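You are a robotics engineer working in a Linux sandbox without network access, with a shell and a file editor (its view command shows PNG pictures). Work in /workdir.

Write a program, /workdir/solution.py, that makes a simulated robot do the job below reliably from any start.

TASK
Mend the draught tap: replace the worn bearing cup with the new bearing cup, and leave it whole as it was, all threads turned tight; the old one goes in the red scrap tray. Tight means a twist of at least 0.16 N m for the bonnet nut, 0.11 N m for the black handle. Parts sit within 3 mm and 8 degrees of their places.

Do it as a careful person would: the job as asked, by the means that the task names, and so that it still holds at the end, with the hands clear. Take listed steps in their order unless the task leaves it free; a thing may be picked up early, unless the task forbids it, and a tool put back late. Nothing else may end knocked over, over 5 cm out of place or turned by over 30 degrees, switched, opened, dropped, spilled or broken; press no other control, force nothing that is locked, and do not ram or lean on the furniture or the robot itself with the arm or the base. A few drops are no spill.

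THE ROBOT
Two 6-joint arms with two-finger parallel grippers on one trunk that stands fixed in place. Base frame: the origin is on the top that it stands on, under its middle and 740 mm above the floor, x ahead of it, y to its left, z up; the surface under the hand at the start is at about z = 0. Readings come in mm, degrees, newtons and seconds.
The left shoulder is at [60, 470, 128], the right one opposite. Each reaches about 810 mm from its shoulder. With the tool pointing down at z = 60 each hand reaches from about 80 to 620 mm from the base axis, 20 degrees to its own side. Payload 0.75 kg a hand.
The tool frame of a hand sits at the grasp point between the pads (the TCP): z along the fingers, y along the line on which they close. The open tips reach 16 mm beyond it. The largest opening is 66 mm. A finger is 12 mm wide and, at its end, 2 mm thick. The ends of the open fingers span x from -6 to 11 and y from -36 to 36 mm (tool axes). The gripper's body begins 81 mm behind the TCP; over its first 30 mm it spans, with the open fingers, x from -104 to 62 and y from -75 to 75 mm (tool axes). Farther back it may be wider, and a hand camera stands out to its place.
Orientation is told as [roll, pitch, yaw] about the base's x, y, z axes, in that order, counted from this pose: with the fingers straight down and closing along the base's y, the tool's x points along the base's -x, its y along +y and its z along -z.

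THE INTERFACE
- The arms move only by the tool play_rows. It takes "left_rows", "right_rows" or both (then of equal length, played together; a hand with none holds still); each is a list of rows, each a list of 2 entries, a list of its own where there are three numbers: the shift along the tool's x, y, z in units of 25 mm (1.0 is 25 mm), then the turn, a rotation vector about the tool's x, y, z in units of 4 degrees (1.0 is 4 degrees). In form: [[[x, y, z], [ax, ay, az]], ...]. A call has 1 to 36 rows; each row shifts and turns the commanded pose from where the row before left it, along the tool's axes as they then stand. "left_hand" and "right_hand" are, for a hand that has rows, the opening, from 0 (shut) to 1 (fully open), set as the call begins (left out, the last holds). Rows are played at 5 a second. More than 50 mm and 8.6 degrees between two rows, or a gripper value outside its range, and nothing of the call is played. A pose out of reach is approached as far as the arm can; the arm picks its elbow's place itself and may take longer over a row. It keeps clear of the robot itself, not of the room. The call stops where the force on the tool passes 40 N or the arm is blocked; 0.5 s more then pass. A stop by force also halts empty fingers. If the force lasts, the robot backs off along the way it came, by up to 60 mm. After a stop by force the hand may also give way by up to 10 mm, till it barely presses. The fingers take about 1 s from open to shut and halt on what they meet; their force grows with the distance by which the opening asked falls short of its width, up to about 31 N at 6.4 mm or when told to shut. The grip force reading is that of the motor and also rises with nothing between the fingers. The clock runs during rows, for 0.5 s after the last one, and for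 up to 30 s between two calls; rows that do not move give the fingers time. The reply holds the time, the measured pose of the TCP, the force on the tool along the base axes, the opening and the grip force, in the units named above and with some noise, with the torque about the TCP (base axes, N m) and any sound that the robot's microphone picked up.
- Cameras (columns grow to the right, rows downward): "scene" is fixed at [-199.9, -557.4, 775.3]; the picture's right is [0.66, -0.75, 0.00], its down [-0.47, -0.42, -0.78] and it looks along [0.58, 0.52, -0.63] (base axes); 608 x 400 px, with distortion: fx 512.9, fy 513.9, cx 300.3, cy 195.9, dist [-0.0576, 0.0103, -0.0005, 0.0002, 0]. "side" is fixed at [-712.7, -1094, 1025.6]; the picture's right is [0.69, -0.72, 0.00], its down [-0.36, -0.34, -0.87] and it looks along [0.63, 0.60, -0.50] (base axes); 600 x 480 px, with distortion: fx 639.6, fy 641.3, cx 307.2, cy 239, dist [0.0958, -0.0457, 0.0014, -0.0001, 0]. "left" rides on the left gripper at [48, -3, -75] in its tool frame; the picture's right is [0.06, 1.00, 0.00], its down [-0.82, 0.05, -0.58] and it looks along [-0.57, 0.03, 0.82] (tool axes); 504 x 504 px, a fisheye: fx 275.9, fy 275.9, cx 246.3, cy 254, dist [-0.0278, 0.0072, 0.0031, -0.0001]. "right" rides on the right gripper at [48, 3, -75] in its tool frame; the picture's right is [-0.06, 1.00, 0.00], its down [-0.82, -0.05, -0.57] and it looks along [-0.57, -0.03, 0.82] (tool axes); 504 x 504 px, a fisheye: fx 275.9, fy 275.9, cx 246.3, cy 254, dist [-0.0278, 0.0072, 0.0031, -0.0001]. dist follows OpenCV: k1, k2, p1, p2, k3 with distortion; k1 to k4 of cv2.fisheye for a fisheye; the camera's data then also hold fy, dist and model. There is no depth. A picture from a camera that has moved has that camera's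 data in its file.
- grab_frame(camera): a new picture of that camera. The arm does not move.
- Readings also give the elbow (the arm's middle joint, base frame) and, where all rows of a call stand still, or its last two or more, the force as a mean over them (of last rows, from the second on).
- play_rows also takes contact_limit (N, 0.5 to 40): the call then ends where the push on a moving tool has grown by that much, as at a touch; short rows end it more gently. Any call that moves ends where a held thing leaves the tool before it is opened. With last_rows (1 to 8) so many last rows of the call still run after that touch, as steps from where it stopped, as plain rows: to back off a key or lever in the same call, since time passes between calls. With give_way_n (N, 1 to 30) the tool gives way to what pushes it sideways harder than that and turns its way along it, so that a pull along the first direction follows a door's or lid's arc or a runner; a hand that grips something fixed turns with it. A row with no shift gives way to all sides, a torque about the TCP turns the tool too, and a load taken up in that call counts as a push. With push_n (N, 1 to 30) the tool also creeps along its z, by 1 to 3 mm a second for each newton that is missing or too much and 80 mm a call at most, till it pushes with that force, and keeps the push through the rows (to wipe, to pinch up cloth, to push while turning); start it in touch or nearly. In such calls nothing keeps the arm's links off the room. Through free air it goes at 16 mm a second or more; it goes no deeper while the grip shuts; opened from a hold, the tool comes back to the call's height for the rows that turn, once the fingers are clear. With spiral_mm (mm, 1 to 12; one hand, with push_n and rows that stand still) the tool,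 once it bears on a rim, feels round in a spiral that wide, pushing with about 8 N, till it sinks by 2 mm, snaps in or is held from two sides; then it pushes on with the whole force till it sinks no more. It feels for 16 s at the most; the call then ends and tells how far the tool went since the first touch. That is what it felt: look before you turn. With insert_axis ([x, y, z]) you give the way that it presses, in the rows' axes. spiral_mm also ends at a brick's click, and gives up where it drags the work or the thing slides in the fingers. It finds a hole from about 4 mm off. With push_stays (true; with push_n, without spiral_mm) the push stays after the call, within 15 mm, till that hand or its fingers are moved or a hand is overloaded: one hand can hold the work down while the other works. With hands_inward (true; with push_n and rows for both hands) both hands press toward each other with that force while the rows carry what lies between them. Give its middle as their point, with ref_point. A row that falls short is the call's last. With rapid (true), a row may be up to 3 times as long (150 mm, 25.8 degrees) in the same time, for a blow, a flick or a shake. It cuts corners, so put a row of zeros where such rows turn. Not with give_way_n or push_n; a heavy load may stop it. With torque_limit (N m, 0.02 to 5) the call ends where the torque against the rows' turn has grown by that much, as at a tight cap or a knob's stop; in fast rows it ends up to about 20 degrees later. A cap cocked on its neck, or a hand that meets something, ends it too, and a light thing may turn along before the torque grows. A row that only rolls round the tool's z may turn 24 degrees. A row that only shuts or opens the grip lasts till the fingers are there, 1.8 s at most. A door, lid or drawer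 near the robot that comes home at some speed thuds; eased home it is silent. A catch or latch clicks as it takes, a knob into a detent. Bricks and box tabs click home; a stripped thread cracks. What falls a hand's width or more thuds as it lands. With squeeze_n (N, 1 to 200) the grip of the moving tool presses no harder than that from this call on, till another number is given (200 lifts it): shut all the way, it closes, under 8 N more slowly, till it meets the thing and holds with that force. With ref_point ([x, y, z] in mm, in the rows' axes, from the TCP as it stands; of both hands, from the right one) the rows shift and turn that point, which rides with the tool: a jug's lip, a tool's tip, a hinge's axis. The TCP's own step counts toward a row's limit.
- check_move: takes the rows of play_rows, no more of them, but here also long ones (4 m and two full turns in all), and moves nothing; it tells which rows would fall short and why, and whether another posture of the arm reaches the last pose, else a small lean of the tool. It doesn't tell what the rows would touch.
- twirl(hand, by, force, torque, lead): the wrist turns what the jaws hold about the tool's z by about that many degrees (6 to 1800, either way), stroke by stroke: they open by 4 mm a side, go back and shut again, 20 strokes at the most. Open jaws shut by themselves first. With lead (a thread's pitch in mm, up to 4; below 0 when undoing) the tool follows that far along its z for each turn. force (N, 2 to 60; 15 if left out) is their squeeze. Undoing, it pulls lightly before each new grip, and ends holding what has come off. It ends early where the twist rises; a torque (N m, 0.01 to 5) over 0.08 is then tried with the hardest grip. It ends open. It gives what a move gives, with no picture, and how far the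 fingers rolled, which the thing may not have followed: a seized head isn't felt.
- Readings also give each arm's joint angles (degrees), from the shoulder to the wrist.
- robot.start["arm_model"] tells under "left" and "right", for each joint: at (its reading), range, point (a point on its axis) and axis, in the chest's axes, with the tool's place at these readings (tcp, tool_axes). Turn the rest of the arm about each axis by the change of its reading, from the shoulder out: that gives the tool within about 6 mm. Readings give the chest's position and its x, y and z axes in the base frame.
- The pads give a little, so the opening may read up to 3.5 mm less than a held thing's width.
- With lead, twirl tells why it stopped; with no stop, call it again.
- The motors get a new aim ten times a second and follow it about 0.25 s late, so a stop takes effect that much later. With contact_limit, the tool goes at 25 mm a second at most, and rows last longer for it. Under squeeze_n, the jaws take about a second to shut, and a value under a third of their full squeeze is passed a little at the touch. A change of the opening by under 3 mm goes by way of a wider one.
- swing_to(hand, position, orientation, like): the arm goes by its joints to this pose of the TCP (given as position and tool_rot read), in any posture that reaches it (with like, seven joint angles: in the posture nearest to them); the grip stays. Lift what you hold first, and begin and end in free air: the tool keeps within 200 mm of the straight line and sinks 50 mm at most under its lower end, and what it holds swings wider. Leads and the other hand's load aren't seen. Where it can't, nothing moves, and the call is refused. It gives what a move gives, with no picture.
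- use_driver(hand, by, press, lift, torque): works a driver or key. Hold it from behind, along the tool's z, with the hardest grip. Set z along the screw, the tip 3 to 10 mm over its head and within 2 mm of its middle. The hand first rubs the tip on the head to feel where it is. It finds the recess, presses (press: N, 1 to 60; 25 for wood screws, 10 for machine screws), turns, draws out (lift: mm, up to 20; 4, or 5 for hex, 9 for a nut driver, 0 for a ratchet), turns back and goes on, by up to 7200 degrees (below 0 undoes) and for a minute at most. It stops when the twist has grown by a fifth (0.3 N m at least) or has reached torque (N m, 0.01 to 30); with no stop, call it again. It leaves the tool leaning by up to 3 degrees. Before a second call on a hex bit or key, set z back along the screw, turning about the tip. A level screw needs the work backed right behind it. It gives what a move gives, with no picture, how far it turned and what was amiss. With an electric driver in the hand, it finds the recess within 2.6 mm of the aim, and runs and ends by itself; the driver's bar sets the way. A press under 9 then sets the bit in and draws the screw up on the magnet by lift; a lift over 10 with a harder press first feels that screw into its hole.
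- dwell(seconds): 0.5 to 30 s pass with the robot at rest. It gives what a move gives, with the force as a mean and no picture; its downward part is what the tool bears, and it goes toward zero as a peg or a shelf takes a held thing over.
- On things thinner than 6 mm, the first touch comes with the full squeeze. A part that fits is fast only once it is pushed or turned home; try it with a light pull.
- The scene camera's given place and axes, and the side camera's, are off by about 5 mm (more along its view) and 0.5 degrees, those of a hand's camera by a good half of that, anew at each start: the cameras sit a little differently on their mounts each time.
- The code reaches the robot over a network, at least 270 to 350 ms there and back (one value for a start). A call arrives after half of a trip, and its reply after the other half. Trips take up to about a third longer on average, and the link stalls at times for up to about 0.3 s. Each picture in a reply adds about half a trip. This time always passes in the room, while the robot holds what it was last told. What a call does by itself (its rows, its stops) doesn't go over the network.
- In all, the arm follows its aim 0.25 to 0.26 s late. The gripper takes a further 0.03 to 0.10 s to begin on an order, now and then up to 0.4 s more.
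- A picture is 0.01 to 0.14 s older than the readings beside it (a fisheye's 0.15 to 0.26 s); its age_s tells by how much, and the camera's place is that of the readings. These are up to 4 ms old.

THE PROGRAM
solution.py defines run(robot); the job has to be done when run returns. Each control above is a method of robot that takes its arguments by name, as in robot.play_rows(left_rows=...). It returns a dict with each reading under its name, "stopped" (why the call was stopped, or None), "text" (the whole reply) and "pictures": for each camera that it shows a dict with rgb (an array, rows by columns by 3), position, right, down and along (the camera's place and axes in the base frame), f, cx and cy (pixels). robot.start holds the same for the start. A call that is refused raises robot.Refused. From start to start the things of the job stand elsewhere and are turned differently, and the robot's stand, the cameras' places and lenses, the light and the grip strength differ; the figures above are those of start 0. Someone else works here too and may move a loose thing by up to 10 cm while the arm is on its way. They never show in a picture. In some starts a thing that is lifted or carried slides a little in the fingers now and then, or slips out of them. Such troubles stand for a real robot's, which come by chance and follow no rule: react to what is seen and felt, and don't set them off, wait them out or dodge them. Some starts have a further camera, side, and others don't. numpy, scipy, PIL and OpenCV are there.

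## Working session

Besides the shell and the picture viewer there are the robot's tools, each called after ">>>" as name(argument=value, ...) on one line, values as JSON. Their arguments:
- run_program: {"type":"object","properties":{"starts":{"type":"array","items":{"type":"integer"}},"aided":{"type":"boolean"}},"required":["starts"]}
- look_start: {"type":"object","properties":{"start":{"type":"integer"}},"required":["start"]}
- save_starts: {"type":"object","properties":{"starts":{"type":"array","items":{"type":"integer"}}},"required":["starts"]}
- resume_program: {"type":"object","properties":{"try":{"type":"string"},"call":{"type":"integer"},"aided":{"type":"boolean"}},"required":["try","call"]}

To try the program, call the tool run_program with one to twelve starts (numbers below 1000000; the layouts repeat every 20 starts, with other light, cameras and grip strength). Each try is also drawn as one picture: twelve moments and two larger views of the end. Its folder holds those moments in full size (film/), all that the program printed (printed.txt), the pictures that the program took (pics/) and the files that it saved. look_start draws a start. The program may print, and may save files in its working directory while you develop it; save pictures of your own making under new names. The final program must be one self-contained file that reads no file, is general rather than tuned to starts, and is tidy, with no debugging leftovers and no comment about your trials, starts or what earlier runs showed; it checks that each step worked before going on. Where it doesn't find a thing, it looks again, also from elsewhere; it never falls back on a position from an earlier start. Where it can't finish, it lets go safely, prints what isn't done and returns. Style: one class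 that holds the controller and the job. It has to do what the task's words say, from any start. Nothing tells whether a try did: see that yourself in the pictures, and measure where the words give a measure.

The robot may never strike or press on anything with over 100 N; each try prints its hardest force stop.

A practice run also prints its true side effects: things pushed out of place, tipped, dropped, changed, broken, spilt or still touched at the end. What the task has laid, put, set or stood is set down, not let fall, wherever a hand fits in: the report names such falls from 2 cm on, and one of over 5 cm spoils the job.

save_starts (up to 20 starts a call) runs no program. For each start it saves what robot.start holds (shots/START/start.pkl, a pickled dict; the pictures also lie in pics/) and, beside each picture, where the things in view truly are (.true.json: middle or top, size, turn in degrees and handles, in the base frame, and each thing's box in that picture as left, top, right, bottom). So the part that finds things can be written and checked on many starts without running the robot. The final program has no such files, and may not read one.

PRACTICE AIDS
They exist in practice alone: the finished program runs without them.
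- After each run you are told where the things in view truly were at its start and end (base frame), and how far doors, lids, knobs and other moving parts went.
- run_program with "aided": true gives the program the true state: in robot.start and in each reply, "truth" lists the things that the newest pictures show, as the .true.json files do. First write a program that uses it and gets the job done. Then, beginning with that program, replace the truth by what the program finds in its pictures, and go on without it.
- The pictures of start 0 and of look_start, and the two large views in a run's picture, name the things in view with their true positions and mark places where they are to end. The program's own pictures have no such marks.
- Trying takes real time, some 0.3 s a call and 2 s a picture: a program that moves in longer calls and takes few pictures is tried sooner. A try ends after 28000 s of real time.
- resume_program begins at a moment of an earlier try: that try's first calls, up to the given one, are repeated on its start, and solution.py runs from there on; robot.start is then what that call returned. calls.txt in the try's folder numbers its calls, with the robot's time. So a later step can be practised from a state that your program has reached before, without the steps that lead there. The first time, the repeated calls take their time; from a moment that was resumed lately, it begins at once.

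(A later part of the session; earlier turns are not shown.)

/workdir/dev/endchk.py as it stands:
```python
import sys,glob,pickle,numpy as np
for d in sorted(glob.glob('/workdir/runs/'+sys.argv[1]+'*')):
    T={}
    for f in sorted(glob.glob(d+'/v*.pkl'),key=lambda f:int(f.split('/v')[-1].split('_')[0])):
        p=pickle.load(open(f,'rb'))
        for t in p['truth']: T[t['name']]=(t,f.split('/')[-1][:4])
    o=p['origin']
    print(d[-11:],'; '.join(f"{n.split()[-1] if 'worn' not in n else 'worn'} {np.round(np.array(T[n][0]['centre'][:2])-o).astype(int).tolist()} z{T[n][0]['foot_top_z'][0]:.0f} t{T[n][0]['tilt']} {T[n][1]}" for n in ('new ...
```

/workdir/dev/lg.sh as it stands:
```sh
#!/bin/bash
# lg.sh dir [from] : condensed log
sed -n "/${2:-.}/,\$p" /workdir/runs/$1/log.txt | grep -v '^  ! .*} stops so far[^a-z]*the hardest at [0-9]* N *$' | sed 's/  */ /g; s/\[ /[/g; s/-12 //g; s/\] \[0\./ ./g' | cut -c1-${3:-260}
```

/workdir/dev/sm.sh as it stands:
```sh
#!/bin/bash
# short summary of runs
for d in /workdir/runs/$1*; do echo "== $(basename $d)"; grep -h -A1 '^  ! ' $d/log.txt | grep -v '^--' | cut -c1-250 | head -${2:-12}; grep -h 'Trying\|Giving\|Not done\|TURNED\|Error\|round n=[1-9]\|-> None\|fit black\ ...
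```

>>> run_program(starts=[111,116,128,126,109,110,112,115,117,118,119,120], aided=true)

```text
start 111: the program ran to its end; ended at 1140 s after 524 calls; force stops 0; side effects: none; picture: runs/034_start111/film.png
truly, at the start (base frame, mm): new bearing cup middle [377.0, -157.0, 9.0], turned -31.0 degrees; brass collar middle [345.0, 20.0, 130.0], turned -90.0 degrees; bonnet nut middle [345.0, 20.0, 109.0], turned -90.0 degrees; black handle middle [345.0, 20.0, 174.0], turned -90.0 degrees; tap scrap top [221.0, -40.0, 4.0], turned -38.0 degrees; red scrap tray middle [221.0, -40.0, 14.0], turned -38.0 degrees; peg board middle [345.0, 270.0, 16.0], turned -90.0 degrees; leaflet middle [574.0, -218.0, 133.0], turned -95.0 degrees
truly, at the end (base frame, mm): new bearing cup middle [345.0, 20.0, 103.0], turned -168.0 degrees; brass collar middle [345.0, 20.0, 130.0], turned -93.0 degrees; bonnet nut middle [345.0, 20.0, 109.0], turned -92.0 degrees; black handle middle [345.0, 20.0, 174.0], turned -85.0 degrees; worn bearing cup middle [220.0, -42.0, 13.0], turned -104.0 degrees; tap scrap top [221.0, -40.0, 4.0], turned -38.0 degrees; peg board middle [345.0, 270.0, 16.0], turned -90.0 degrees; leaflet middle [574.0, -218.0, 133.0], turned -95.0 degrees

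start 116: the program ran to its end; ended at 1058 s after 485 calls; force stops 0; side effects: none; picture: runs/034_start116/film.png
truly, at the start (base frame, mm): new bearing cup middle [479.0, 39.0, 9.0], turned 70.0 degrees; brass collar middle [345.0, 70.0, 130.0], turned -90.0 degrees; bonnet nut middle [345.0, 70.0, 109.0], turned -90.0 degrees; black handle middle [345.0, 70.0, 174.0], turned -90.0 degrees; tap scrap top [419.0, -44.0, 4.0], turned 7.0 degrees; peg board middle [345.0, 320.0, 16.0], turned -90.0 degrees; red scrap tray middle [419.0, -44.0, 14.0], turned 7.0 degrees; leaflet middle [617.0, -104.0, 133.0], turned -93.0 degrees
truly, at the end (base frame, mm): new bearing cup middle [345.0, 70.0, 103.0], turned -145.0 degrees; brass collar middle [345.0, 70.0, 130.0], turned -90.0 degrees; bonnet nut middle [345.0, 70.0, 109.0], turned -58.0 degrees; black handle middle [345.0, 70.0, 174.0], turned -84.0 degrees; worn bearing cup middle [426.0, -51.0, 13.0], turned -58.0 degrees; tap scrap top [421.0, -47.0, 4.0], turned 7.0 degrees; peg board middle [345.0, 320.0, 16.0], turned -90.0 degrees

start 128: the program ran to its end; ended at 1144 s after 551 calls; force stops 0; side effects: none; picture: runs/034_start128/film.png
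truly, at the start (base frame, mm): new bearing cup middle [414.0, -34.0, 9.0], turned 34.0 degrees; brass collar middle [345.0, 70.0, 130.0], turned -90.0 degrees; bonnet nut middle [345.0, 70.0, 109.0], turned -90.0 degrees; black handle middle [345.0, 70.0, 174.0], turned -90.0 degrees; tap scrap top [355.0, -220.0, 4.0], turned -90.0 degrees; red scrap tray middle [355.0, -220.0, 14.0], turned -90.0 degrees; leaflet middle [559.0, -89.0, 133.0], turned -91.0 degrees; peg board middle [345.0, 320.0, 16.0], turned -90.0 degrees
truly, at the end (base frame, mm): new bearing cup middle [345.0, 70.0, 103.0], turned 26.0 degrees; brass collar middle [345.0, 70.0, 131.0], turned -91.0 degrees; bonnet nut middle [345.0, 70.0, 109.0], turned -41.0 degrees; black handle middle [345.0, 70.0, 174.0], turned -124.0 degrees; worn bearing cup middle [355.0, -221.0, 13.0], turned -103.0 degrees; tap scrap top [355.0, -220.0, 4.0], turned -90.0 degrees; peg board middle [345.0, 320.0, 16.0], turned -90.0 degrees; red scrap tray middle [355.0, -220.0, 14.0], turned -90.0 degrees

start 126: the program ran to its end; ended at 1164 s after 530 calls; force stops 0; side effects: none; picture: runs/034_start126/film.png
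truly, at the start (base frame, mm): new bearing cup middle [381.0, -69.0, 9.0], turned 105.0 degrees; brass collar middle [345.0, 70.0, 130.0], turned -90.0 degrees; bonnet nut middle [345.0, 70.0, 109.0], turned -90.0 degrees; black handle middle [345.0, 70.0, 174.0], turned -90.0 degrees; tap scrap top [355.0, -220.0, 4.0], turned -90.0 degrees; red scrap tray middle [355.0, -220.0, 14.0], turned -90.0 degrees; peg board middle [345.0, 320.0, 16.0], turned -90.0 degrees; leaflet middle [597.0, -78.0, 133.0], turned -77.0 degrees
truly, at the end (base frame, mm): brass collar middle [345.0, 70.0, 130.0], turned -91.0 degrees; bonnet nut middle [345.0, 70.0, 109.0], turned -35.0 degrees; black handle middle [345.0, 70.0, 174.0], turned -81.0 degrees; worn bearing cup middle [356.0, -218.0, 13.0], turned -117.0 degrees; tap scrap top [355.0, -220.0, 4.0], turned -90.0 degrees; peg board middle [345.0, 320.0, 16.0], turned -90.0 degrees; red scrap tray middle [355.0, -220.0, 14.0], turned -90.0 degrees

start 109: the program ran to its end; ended at 1013 s after 472 calls; force stops 0; side effects: none; picture: runs/034_start109/film.png
truly, at the start (base frame, mm): new bearing cup middle [196.0, -228.0, 9.0], turned -1.0 degrees; brass collar middle [245.0, -30.0, 130.0], turned -90.0 degrees; bonnet nut middle [245.0, -30.0, 109.0], turned -90.0 degrees; black handle middle [245.0, -30.0, 174.0], turned -90.0 degrees; tap scrap top [255.0, -320.0, 4.0], turned -90.0 degrees; leaflet middle [507.0, -341.0, 133.0], turned -101.0 degrees; red scrap tray middle [255.0, -320.0, 14.0], turned -90.0 degrees; peg board middle [245.0, 220.0, 16.0], turned -90.0 degrees
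truly, at the end (base frame, mm): new bearing cup middle [245.0, -30.0, 103.0], turned -8.0 degrees; brass collar middle [245.0, -30.0, 131.0], turned -90.0 degrees; bonnet nut middle [245.0, -30.0, 109.0], turned 12.0 degrees; black handle middle [245.0, -30.0, 174.0], turned -41.0 degrees; worn bearing cup middle [254.0, -315.0, 13.0], turned -132.0 degrees; tap scrap top [255.0, -320.0, 4.0], turned -90.0 degrees; red scrap tray middle [255.0, -320.0, 14.0], turned -90.0 degrees; leaflet middle [507.0, -341.0, 133.0], turned -101.0 degrees; peg board middle [245.0, 220.0, 16.0], turned -90.0 degrees

start 110: the program ran to its end; ended at 1180 s after 542 calls; force stops 0; side effects: none; picture: runs/034_start110/film.png
truly, at the start (base frame, mm): new bearing cup middle [244.0, -148.0, 9.0], turned 34.0 degrees; brass collar middle [345.0, 70.0, 130.0], turned -90.0 degrees; bonnet nut middle [345.0, 70.0, 109.0], turned -90.0 degrees; black handle middle [345.0, 70.0, 174.0], turned -90.0 degrees; tap scrap top [355.0, -220.0, 4.0], turned -90.0 degrees; red scrap tray middle [355.0, -220.0, 14.0], turned -90.0 degrees; peg board middle [345.0, 320.0, 16.0], turned -90.0 degrees; leaflet middle [623.0, -93.0, 133.0], turned -92.0 degrees
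truly, at the end (base frame, mm): brass collar middle [345.0, 70.0, 130.0], turned -89.0 degrees; bonnet nut middle [345.0, 70.0, 109.0], turned -43.0 degrees; black handle middle [345.0, 70.0, 174.0], turned -90.0 degrees; worn bearing cup middle [357.0, -214.0, 13.0], turned -117.0 degrees; tap scrap top [355.0, -220.0, 4.0], turned -90.0 degrees; peg board middle [345.0, 320.0, 16.0], turned -90.0 degrees; red scrap tray middle [355.0, -220.0, 14.0], turned -90.0 degrees

start 112: the program ran to its end; ended at 999 s after 461 calls; force stops 0; side effects: none; picture: runs/034_start112/film.png
truly, at the start (base frame, mm): new bearing cup middle [249.0, -122.0, 9.0], turned -133.0 degrees; brass collar middle [245.0, -30.0, 130.0], turned -90.0 degrees; bonnet nut middle [245.0, -30.0, 109.0], turned -90.0 degrees; black handle middle [245.0, -30.0, 174.0], turned -90.0 degrees; tap scrap top [206.0, -290.0, 4.0], turned 140.0 degrees; leaflet middle [474.0, -260.0, 133.0], turned -106.0 degrees; red scrap tray middle [206.0, -290.0, 14.0], turned 140.0 degrees; peg board middle [245.0, 220.0, 16.0], turned -90.0 degrees
truly, at the end (base frame, mm): new bearing cup middle [245.0, -30.0, 103.0], turned -94.0 degrees; brass collar middle [245.0, -30.0, 131.0], turned -90.0 degrees; bonnet nut middle [245.0, -30.0, 109.0], turned 25.0 degrees; black handle middle [245.0, -30.0, 174.0], turned -33.0 degrees; worn bearing cup middle [208.0, -285.0, 13.0], turned -133.0 degrees; tap scrap top [206.0, -290.0, 4.0], turned 140.0 degrees; red scrap tray middle [206.0, -290.0, 14.0], turned 140.0 degrees; leaflet middle [474.0, -260.0, 133.0], turned -106.0 degrees; peg board middle [245.0, 220.0, 16.0], turned -90.0 degrees

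start 115: the program ran to its end; ended at 1103 s after 507 calls; force stops 0; side effects: none; picture: runs/034_start115/film.png
truly, at the start (base frame, mm): new bearing cup middle [331.0, 54.0, 9.0], turned -127.0 degrees; brass collar middle [345.0, -30.0, 130.0], turned -90.0 degrees; bonnet nut middle [345.0, -30.0, 109.0], turned -90.0 degrees; black handle middle [345.0, -30.0, 174.0], turned -90.0 degrees; tap scrap top [223.0, -132.0, 4.0], turned 97.0 degrees; red scrap tray middle [223.0, -132.0, 14.0], turned 97.0 degrees; peg board middle [345.0, 220.0, 16.0], turned -90.0 degrees; leaflet middle [528.0, -318.0, 133.0], turned -82.0 degrees
truly, at the end (base frame, mm): ball lever middle [345.0, -30.0, 111.0], turned -92.0 degrees; new bearing cup middle [345.0, -30.0, 104.0], turned 77.0 degrees; brass collar middle [345.0, -30.0, 130.0], turned -90.0 degrees; bonnet nut middle [345.0, -30.0, 109.0], turned -30.0 degrees; black handle middle [345.0, -30.0, 174.0], turned -4.0 degrees; worn bearing cup middle [222.0, -133.0, 13.0], turned -103.0 degrees; tap scrap top [223.0, -132.0, 4.0], turned 97.0 degrees; leaflet middle [528.0, -318.0, 133.0], turned -82.0 degrees; peg board middle [345.0, 220.0, 16.0], turned -90.0 degrees; red scrap tray middle [223.0, -132.0, 14.0], turned 97.0 degrees

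start 117: the program ran to its end; ended at 1020 s after 474 calls; force stops 0; side effects: none; picture: runs/034_start117/film.png
truly, at the start (base frame, mm): new bearing cup middle [285.0, -84.0, 9.0], turned 88.0 degrees; brass collar middle [345.0, 70.0, 130.0], turned -90.0 degrees; bonnet nut middle [345.0, 70.0, 109.0], turned -90.0 degrees; black handle middle [345.0, 70.0, 174.0], turned -90.0 degrees; tap scrap top [407.0, -76.0, 4.0], turned 29.0 degrees; red scrap tray middle [407.0, -76.0, 14.0], turned 29.0 degrees; peg board middle [345.0, 320.0, 16.0], turned -90.0 degrees; leaflet middle [635.0, -124.0, 133.0], turned -99.0 degrees
truly, at the end (base frame, mm): new bearing cup middle [345.0, 70.0, 103.0], turned 74.0 degrees; brass collar middle [345.0, 70.0, 130.0], turned -91.0 degrees; bonnet nut middle [345.0, 70.0, 109.0], turned -41.0 degrees; black handle middle [345.0, 70.0, 174.0], turned -88.0 degrees; worn bearing cup middle [409.0, -81.0, 13.0], turned -57.0 degrees; tap scrap top [408.0, -77.0, 4.0], turned 29.0 degrees; peg board middle [345.0, 320.0, 16.0], turned -90.0 degrees

start 118: the program ran to its end; ended at 1035 s after 481 calls; force stops 0; side effects: none; picture: runs/034_start118/film.png
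truly, at the start (base frame, mm): new bearing cup middle [459.0, 118.0, 9.0], turned 64.0 degrees; brass collar middle [345.0, 70.0, 130.0], turned -90.0 degrees; bonnet nut middle [345.0, 70.0, 109.0], turned -90.0 degrees; black handle middle [345.0, 70.0, 174.0], turned -90.0 degrees; tap scrap top [212.0, -127.0, 4.0], turned -87.0 degrees; red scrap tray middle [212.0, -127.0, 14.0], turned -87.0 degrees; peg board middle [345.0, 320.0, 16.0], turned -90.0 degrees; leaflet middle [478.0, -273.0, 133.0], turned -84.0 degrees
truly, at the end (base frame, mm): new bearing cup middle [345.0, 70.0, 103.0], turned 88.0 degrees; brass collar middle [345.0, 70.0, 130.0], turned -90.0 degrees; bonnet nut middle [345.0, 70.0, 109.0], turned -42.0 degrees; black handle middle [345.0, 70.0, 174.0], turned -90.0 degrees; worn bearing cup middle [210.0, -130.0, 13.0], turned -72.0 degrees; tap scrap top [212.0, -126.0, 4.0], turned -87.0 degrees; peg board middle [345.0, 320.0, 16.0], turned -90.0 degrees; leaflet middle [478.0, -273.0, 133.0], turned -84.0 degrees; red scrap tray middle [212.0, -126.0, 14.0], turned -87.0 degrees

start 119: the program ran to its end; ended at 1033 s after 503 calls; force stops 0; side effects: none; picture: runs/034_start119/film.png
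truly, at the start (base frame, mm): new bearing cup middle [410.0, -90.0, 9.0], turned 45.0 degrees; brass collar middle [345.0, 70.0, 130.0], turned -90.0 degrees; bonnet nut middle [345.0, 70.0, 109.0], turned -90.0 degrees; black handle middle [345.0, 70.0, 174.0], turned -90.0 degrees; tap scrap top [277.0, -96.0, 4.0], turned 51.0 degrees; red scrap tray middle [277.0, -96.0, 14.0], turned 51.0 degrees; peg board middle [345.0, 320.0, 16.0], turned -90.0 degrees; leaflet middle [625.0, -90.0, 133.0], turned -92.0 degrees
truly, at the end (base frame, mm): new bearing cup middle [345.0, 70.0, 103.0], turned 54.0 degrees; brass collar middle [345.0, 70.0, 130.0], turned -90.0 degrees; bonnet nut middle [345.0, 70.0, 109.0], turned -102.0 degrees; black handle middle [345.0, 70.0, 174.0], turned -89.0 degrees; worn bearing cup middle [279.0, -98.0, 13.0], turned -74.0 degrees; tap scrap top [277.0, -96.0, 4.0], turned 51.0 degrees; peg board middle [345.0, 320.0, 16.0], turned -90.0 degrees

start 120: the program ran to its end; ended at 1049 s after 516 calls; force stops 0; side effects: none; picture: runs/034_start120/film.png
truly, at the start (base frame, mm): new bearing cup middle [401.0, -24.0, 9.0], turned 54.0 degrees; brass collar middle [345.0, 70.0, 130.0], turned -90.0 degrees; bonnet nut middle [345.0, 70.0, 109.0], turned -90.0 degrees; black handle middle [345.0, 70.0, 174.0], turned -90.0 degrees; tap scrap top [208.0, -101.0, 4.0], turned 129.0 degrees; red scrap tray middle [208.0, -101.0, 14.0], turned 129.0 degrees; peg board middle [345.0, 320.0, 16.0], turned -90.0 degrees; leaflet middle [595.0, -271.0, 133.0], turned -100.0 degrees
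truly, at the end (base frame, mm): new bearing cup middle [345.0, 70.0, 103.0], turned 47.0 degrees; brass collar middle [345.0, 70.0, 130.0], turned -91.0 degrees; bonnet nut middle [345.0, 70.0, 109.0], turned -33.0 degrees; black handle middle [345.0, 70.0, 174.0], turned -88.0 degrees; worn bearing cup middle [209.0, -103.0, 13.0], turned -75.0 degrees; tap scrap top [208.0, -101.0, 4.0], turned 129.0 degrees; peg board middle [345.0, 320.0, 16.0], turned -90.0 degrees; leaflet middle [595.0, -271.0, 133.0], turned -100.0 degrees
```

```bash
cd /workdir; dev/sm.sh 034 | cut -c1-170; python3 dev/endchk.py 034; dev/lg.sh 034_start116 'scrap' 220 | head -50
```

```text
== 034_start109
 TURNED 1080 at [1.2 -1.2 115.5] [('bonnet nut', 93.0, 12.0, 0), ('ball lever', 72.0, -90.0, 0)]
 TURNED 1472 at [-0.4 -0.3 183.9] [('black handle', 137.0, -42.0, 0), ('ball lever', 72.0, -90.0, 0)]
 fit black handle [-0.2 0.1 136.4] sup 0.76 [245.0, -30.0, 174.0] 0 -41.0
end 472 1013.1 cpu 66
== 034_start110
 TURNED 1080 at [0.1 -0. 115.3] [('bonnet nut', 93.0, -43.0, 0), ('ball lever', 72.0, -90.0, 0)]
 TURNED 1464 at [-0.1 0.4 182.1] [('black handle', 137.0, -90.0, 0), ('ball lever', 72.0, -90.0, 0)]
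 fit black handle [0.2 0.1 136.4] sup 0.70 [345.0, 70.0, 174.0] 0 -90.0
end 542 1179.7 cpu 76
== 034_start111
 round n=3 [-0.3 0.5 100.2] -> [-1.1 1. 95.1] F [1.4, -3.6, 1.6]
 TURNED 1148 at [-0.6 -0.3 115.1] [('bonnet nut', 93.0, -92.0, 0), ('ball lever', 72.0, -90.0, 0)]
 TURNED 1468 at [0.4 -0.3 185.6] [('black handle', 137.0, -85.0, 0), ('ball lever', 72.0, -90.0, 0)]
 fit black handle [0.3 0.4 136.7] sup 0.72 [345.0, 20.0, 174.0] 0 -85.0
end 524 1139.5 cpu 73
== 034_start112
 TURNED 1080 at [0.9 -1.5 114. ] [('bonnet nut', 93.0, 24.0, 0), ('ball lever', 72.0, -90.0, 0)]
 TURNED 1464 at [-0.1 -0.7 181.8] [('black handle', 137.0, -34.0, 0), ('ball lever', 72.0, -90.0, 0)]
 fit black handle [0.1 0.6 136.4] sup 0.83 [245.0, -30.0, 174.0] 0 -33.0
end 461 998.7 cpu 60
== 034_start115
 find friction washer near [-223.7 -134.6 -0. ] -> None true 
 TURNED 1136 at [-0.4 0.2 114.4] [('bonnet nut', 93.0, -30.0, 0), ('ball lever', 72.0, -89.0, 0)]
 TURNED 1456 at [0.2 0.1 180.1] [('black handle', 137.0, -4.0, 0), ('ball lever', 73.0, -93.0, 0)]
 fit black handle [0.1 0.7 136.3] sup 0.81 [345.0, -30.0, 174.0] 0 -4.0
end 507 1103.1 cpu 78
== 034_start116
 TURNED 1096 at [-1. 0.1 113.2] [('bonnet nut', 93.0, -58.0, 0), ('ball lever', 72.0, -90.0, 0)]
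 TURNED 1460 at [0.1 0.3 177.3] [('black handle', 136.0, -84.0, 1), ('ball lever', 72.0, -90.0, 0)]
 fit black handle [0.1 -0.1 136.7] sup 0.70 [345.0, 70.0, 174.0] 0 -84.0
end 485 1058.2 cpu 69
== 034_start117
 TURNED 1080 at [-0.9 -0.2 114.8] [('bonnet nut', 93.0, -41.0, 0), ('ball lever', 72.0, -89.0, 0)]
 TURNED 1460 at [0.1 -0.2 181.7] [('black handle', 136.0, -88.0, 1), ('ball lever', 72.0, -89.0, 0)]
 fit black handle [-0.1 0.1 136.7] sup 0.74 [345.0, 70.0, 174.0] 0 -88.0
end 474 1019.7 cpu 63
== 034_start118
 TURNED 1080 at [-1.7 -0.5 117.2] [('bonnet nut', 93.0, -42.0, 0), ('ball lever', 72.0, -90.0, 0)]
 TURNED 1472 at [-0.3 0.5 181.5] [('black handle', 137.0, -93.0, 0), ('ball lever', 72.0, -90.0, 0)]
 fit black handle [0.2 -0. 136.6] sup 0.65 [345.0, 70.0, 174.0] 0 -90.0
end 481 1034.5 cpu 66
== 034_start119
 round n=2 [-0.3 1.4 101.4] -> [0.2 1. 97.8] F [-3.0, 3.5, 0.6]
 TURNED 1140 at [-0.6 0.7 115.9] [('bonnet nut', 93.0, -102.0, 0), ('ball lever', 72.0, -90.0, 0)]
 TURNED 1464 at [-0.3 0.3 181.5] [('black handle', 137.0, -89.0, 0), ('ball lever', 72.0, -90.0, 0)]
 fit black handle [-0. 0.1 136.5] sup 0.69 [345.0, 70.0, 174.0] 0 -89.0
end 503 1032.7 cpu 72
== 034_start120
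 TURNED 1088 at [-0.9 0.4 113.4] [('bonnet nut', 93.0, -33.0, 0), ('ball lever', 72.0, -90.0, 0)]
 TURNED 1468 at [0.1 0.7 182.7] [('black handle', 136.0, -88.0, 0), ('ball lever', 72.0, -90.0, 0)]
 fit black handle [0.3 -0.1 136.5] sup 0.75 [345.0, 70.0, 174.0] 0 -88.0
end 516 1049.2 cpu 71
== 034_start126
 TURNED 1076 at [-0.9 -0.4 116. ] [('bonnet nut', 93.0, -36.0, 0), ('ball lever', 72.0, -90.0, 0)]
 TURNED 1464 at [-0. 0.1 182.9] [('black handle', 137.0, -81.0, 1), ('ball lever', 72.0, -90.0, 0)]
 fit black handle [0.1 0.4 136.6] sup 0.71 [345.0, 70.0, 174.0] 0 -81.0
end 530 1163.4 cpu 73
== 034_start128
 TURNED 1076 at [-1.2 0.1 114.1] [('bonnet nut', 93.0, -41.0, 0), ('ball lever', 72.0, -90.0, 0)]
 TURNED 1476 at [-0.3 0.5 179.6] [('black handle', 137.0, -125.0, 1), ('ball lever', 72.0, -90.0, 0)]
 fit black handle [-0.2 0.7 136.5] sup 0.68 [345.0, 70.0, 174.0] 0 -124.0
end 551 1143.4 cpu 76
34_start109 cup [0, 0] z95 t1 v471; washer [0, 1] z112 t1 v314; nut [0, 0] z94 t0 v471; collar [0, 0] z125 t0 v471; handle [0, 0] z137 t0 v471; lever [0, 0] z72 t1 v407
34_start110 cup [0, 0] z95 t1 v541; washer [0, 0] z112 t1 v541; nut [0, 0] z93 t0 v541; collar [0, 0] z124 t0 v541; handle [0, 0] z137 t0 v541; lever [0, -1] z72 t2 v478
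34_start111 cup [0, 0] z95 t1 v523; washer [0, 0] z112 t1 v523; nut [0, 0] z93 t0 v523; collar [0, 0] z124 t0 v523; handle [0, 0] z137 t0 v523; lever [0, 0] z72 t0 v459
34_start112 cup [0, 0] z95 t1 v460; washer [0, 1] z112 t1 v306; nut [0, 0] z94 t0 v460; collar [0, 0] z125 t0 v460; handle [0, 0] z137 t0 v460; lever [0, 1] z72 t1 v397
34_start115 cup [0, 0] z95 t1 v506; washer [-1, 0] z112 t1 v344; nut [0, 0] z93 t0 v506; collar [0, 0] z124 t0 v506; handle [0, 0] z137 t0 v506; lever [0, 0] z72 t0 v506
34_start116 cup [0, 0] z95 t1 v484; washer [0, 0] z112 t1 v327; nut [0, 0] z93 t0 v484; collar [0, 0] z124 t0 v484; handle [0, 0] z137 t0 v484; lever [-1, 0] z72 t2 v422
34_start117 cup [0, 0] z95 t1 v473; washer [0, -1] z112 t1 v319; nut [0, 0] z93 t0 v473; collar [0, 0] z124 t0 v473; handle [0, 0] z137 t0 v473; lever [-1, 1] z72 t2 v411
34_start118 cup [0, 0] z95 t1 v480; washer [0, -1] z112 t1 v320; nut [0, 0] z93 t0 v480; collar [0, 0] z124 t0 v480; handle [0, 0] z137 t0 v480; lever [-1, 1] z72 t2 v414
34_start119 cup [0, 0] z95 t1 v502; washer [0, 0] z112 t1 v502; nut [0, 0] z93 t0 v502; collar [0, 0] z124 t0 v502; handle [0, 0] z137 t0 v502; lever [-1, 0] z72 t1 v439
34_start120 cup [0, 0] z95 t1 v515; washer [0, 0] z112 t1 v355; nut [0, 0] z93 t0 v515; collar [0, 0] z124 t0 v515; handle [0, 0] z137 t0 v515; lever [-1, 0] z72 t1 v454
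34_start126 cup [0, 0] z95 t1 v529; washer [0, -1] z112 t1 v371; nut [0, 0] z94 t0 v529; collar [0, 0] z124 t0 v529; handle [0, 0] z137 t0 v529; lever [-1, 0] z72 t2 v464
34_start128 cup [0, 0] z95 t1 v550; washer [-1, 0] z112 t1 v550; nut [0, 0] z94 t0 v550; collar [0, 0] z125 t0 v550; handle [0, 0] z137 t0 v550; lever [0, 0] z72 t1 v484
scrap [167 t=386] worn bearing cup
 take_off [167 t=386] worn bearing cup
 lower n=8 [0. -2. 121.5] miss [-0.2 0. 0.1 0.2 -0.9 1.5] droop [0.8 -0.1 3.9] drag [-1.2 4.4 -5.1] lean 0.0
 grip worn bearing cup open 16.8 force 33.2 hold [1.5 0. 24.8] crept [0.1 -0.5 -0.2]
 held worn bearing cup sup 0.49 exp [1.5 0. 14.8] fit [4.4 -0.2 19.2] tilt -3.1 true [4.2 0.3 28.7] tilt 13
 held worn bearing cup sup 0.86 exp [1.5 0. 24.8] fit [1.5 0.3 27.4] tilt -0.4 true [4.2 0.3 28.7] tilt 13
 set_down [181 t=423] left [76.5 -117.8 4. ] -60
 lower n=4 [73.6 -114.3 38.1] miss [0.2 0.4 -0.1 -1. -0.7 -4.9] droop [0.6 -2.2 10.6] drag [-1.1 0.9 -6.5] lean 12.5
 feel n=8 [77.7 -117.1 16. ] -> [80. -121.2 5.6] F [2.0, -2.3, 5.7]
refit [196 t=446] new bearing cup
 fit lever [-0.3 -0.5 0.1] sup 0.43 [345.0, 70.0, 111.0] 0 -90.0
 fit lever [-0.6 0.6 0. ] sup 0.55 [345.0, 70.0, 111.0] 0 -90.0
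 fit lever [-0.6 -0.6 -0. ] sup 0.64 [345.0, 70.0, 111.0] 0 -90.0
 pick_up [204 t=461] new bearing cup
 close_in [204 t=461] new bearing cup [132.8 -29.6 0. ] None
 find new bearing cup near [132.8 -29.6 0. ] -> [135.2 -31.3 -0.1] true [134. -31. 0.]
 lower n=10 [133.2 -28.6 26.2] miss [-0. -0.2 0. 0.8 -0.6 -0.5] droop [1.1 -1.1 12.2] drag [-0.5 0.5 -7.5] lean 4.5
 find new bearing cup near [135.2 -31.3 -0.1] -> [134. -31.8 0.2] true [134. -31. 0.]
 grip new bearing cup open 17.0 force 32.6 hold [1.2 0. 27.9] crept [0.4 -0.3 1.1]
 held new bearing cup sup 0.76 exp [1.2 0. 17.9] fit [2.8 0.1 24.2] tilt -2.4 true [0.7 0.5 28.2] tilt 2
 held new bearing cup sup 0.86 exp [1.2 0. 27.9] fit [1.5 0.3 27.7] tilt -1.2 true [0.7 0.5 28.2] tilt 2
 thread_on [221 t=501] left [-0.6 -0.5 0. ]
 held new bearing cup sup 0.82 exp [1.5 0.3 17.7] fit [3. 0.1 23.3] tilt -2.0 true [2. 0.4 26.4] tilt 1
 held new bearing cup sup 0.80 exp [1.5 0.3 27.7] fit [1.2 0.2 28.2] tilt -0.4 true [2. 0.4 26.4] tilt 1
 lower n=7 [-0.8 -4.7 180. ] miss [-0.6 -0.2 0.1 0.1 -0.2 3.3] droop [-0.2 -0.9 5. ] drag [-0.5 0.5 -7.5] lean 5.9
 round n=0 [-0.7 0.2 140. ] -> [-0.7 0.2 140. ] F [5.7, -9.1, 2.1]
 feel n=7 [-0.9 0.3 100.5] -> [-0.2 0.2 93.2] F [0.8, -0.9, 0.0]
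 round n=0 [-0.2 0.2 93.2] -> [-0.2 0.2 93.2] F [0.8, -0.9, 0.0]
refit [243 t=551] friction washer
 fit lever [-0.2 -0.2 0.1] sup 0.45 [345.0, 70.0, 111.0] 0 -90.0
 fit lever [-0.5 1. 0.1] sup 0.74 [345.0, 70.0, 111.0] 0 -90.0
 fit lever [-0.7 -0.5 -0. ] sup 0.74 [345.0, 70.0, 111.0] 0 -90.0
 pick_up [251 t=562] friction washer
 close_in [251 t=562] friction washer [-134. 174.2 -0.1] None
 find friction washer near [-134. 174.2 -0.1] -> [-134.1 174.1 -0. ] true [-134. 173. 0.]
 lower n=5 [-132.7 172.7 17. ] miss [0.1 -0.1 -0. -0.5 0.1 0.3] droop [-1.7 -0.7 2.6] drag [-2.4 2.1 -5.6] lean 0.0
 find friction washer near [-134.1 174.1 -0. ] -> [-134.3 174.8 -0. ] true [-134. 173. 0.]
 grip friction washer open 20.7 force 33.4 hold [3.2 -0. 15.8] crept [2.6 2.8 -0.5]
 held friction washer sup 0.90 exp [3.2 0. 15.8] fit [3.7 0.1 15.6] tilt 2.4 true [1.8 -0.7 16.2] tilt 0
 thread_on [262 t=586] left [-0.5 -0.2 0. ]
 held friction washer sup 0.88 exp [3.7 0.1 15.6] fit [3.8 0.1 15.8] tilt 0.9 true [3.2 0.1 15.9] tilt 2
 lower n=7 [-0.7 -3. 168. ] miss [-0.3 0.2 0.1 -0.7 -0.4 0.5] droop [-0.1 0.5 6. ] drag [-2.4 2.1 -5.6] lean 3.2
 round n=0 [0.5 0.6 140.4] -> [0.5 0.6 140.4] F [3.4, -4.7, 1.5]
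 feel n=6 [0.5 0.5 121.6] -> [-0.1 2.1 112.7] F [-1.4, 2.3, 0.9]
 round n=0 [-0.1 2.1 112.7] -> [-0.1 2.1 112.7] F [-1.4, 2.3, 0.9]
refit [282 t=627] bonnet nut
 fit lever [-0.1 -0.2 0.1] sup 0.55 [345.0, 70.0, 111.0] 0 -90.0
 fit lever [-0.3 0.7 0.1] sup 0.79 [345.0, 70.0, 111.0] 0 -90.0
 fit lever [-0.4 -0.5 -0. ] sup 0.71 [345.0, 70.0, 111.0] 0 -90.0
 pick_up [290 t=637] bonnet nut
```

```bash
cd /workdir; ls; ls dev src; wc -l src/*.py; cat dev/build.sh
```

```text
dev
pics
runs
shots
solution.py
src
start0
dev:
X1.pkl
a.png
b.png
ba1.py
base.py
build.sh
cal0.pkl
cal1.py
cal2.py
cal5.pkl
core.py
e1.py
e2.py
e3.py
e4.py
e5.py
e6.py
e7.py
e8.py
e9.py
ed.py
endchk.py
f1.py
f2.py
f3.py
g1.py
g2.py
hooks.py
kin.py
lay.py
lg.sh
mos.py
o1.py
o1.txt
o2.txt
q1.py
q10.py
q11.py
q12.py
q13.py
q14.py
q15.py
q16.py
q17.py
q2.py
q3.py
q4.py
q5.py
q6.py
q7.py
q8.py
q9.py
r1.py
r10.py
r11.py
r12.py
r13.py
r14.py
r2.py
r3.py
r4.py
r5.py
r6.py
r7.py
r8.py
r9.py
s1.pkl
s1.py
s2.py
s3.py
scenes.png
sm.sh
src_026
src_031
src_032
src_old
state.py
t1.py
t2.py
t3.py
vis.py
x1.py
x2.py
y1.py
y2.py
z1.py

src:
00_head.py
10_geom.py
20_cam.py
25_parts.py
30_arm.py
40_job.py
   83 src/00_head.py
  253 src/10_geom.py
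  270 src/20_cam.py
  222 src/25_parts.py
  287 src/30_arm.py
  533 src/40_job.py
 1648 total
#!/bin/bash
# build.sh [extra] : development build with logging ; build.sh final : the clean program
cd /workdir
if [ "$1" = final ]; then cat src/*.py > solution.py; else cat src/*.py dev/hooks.py ${1:+dev/$1} > solution.py; fi
python3 -c "import ast;ast.parse(open('solution.py').read())"; python3 -m pyflakes solution.py 2>/dev/null | head
```

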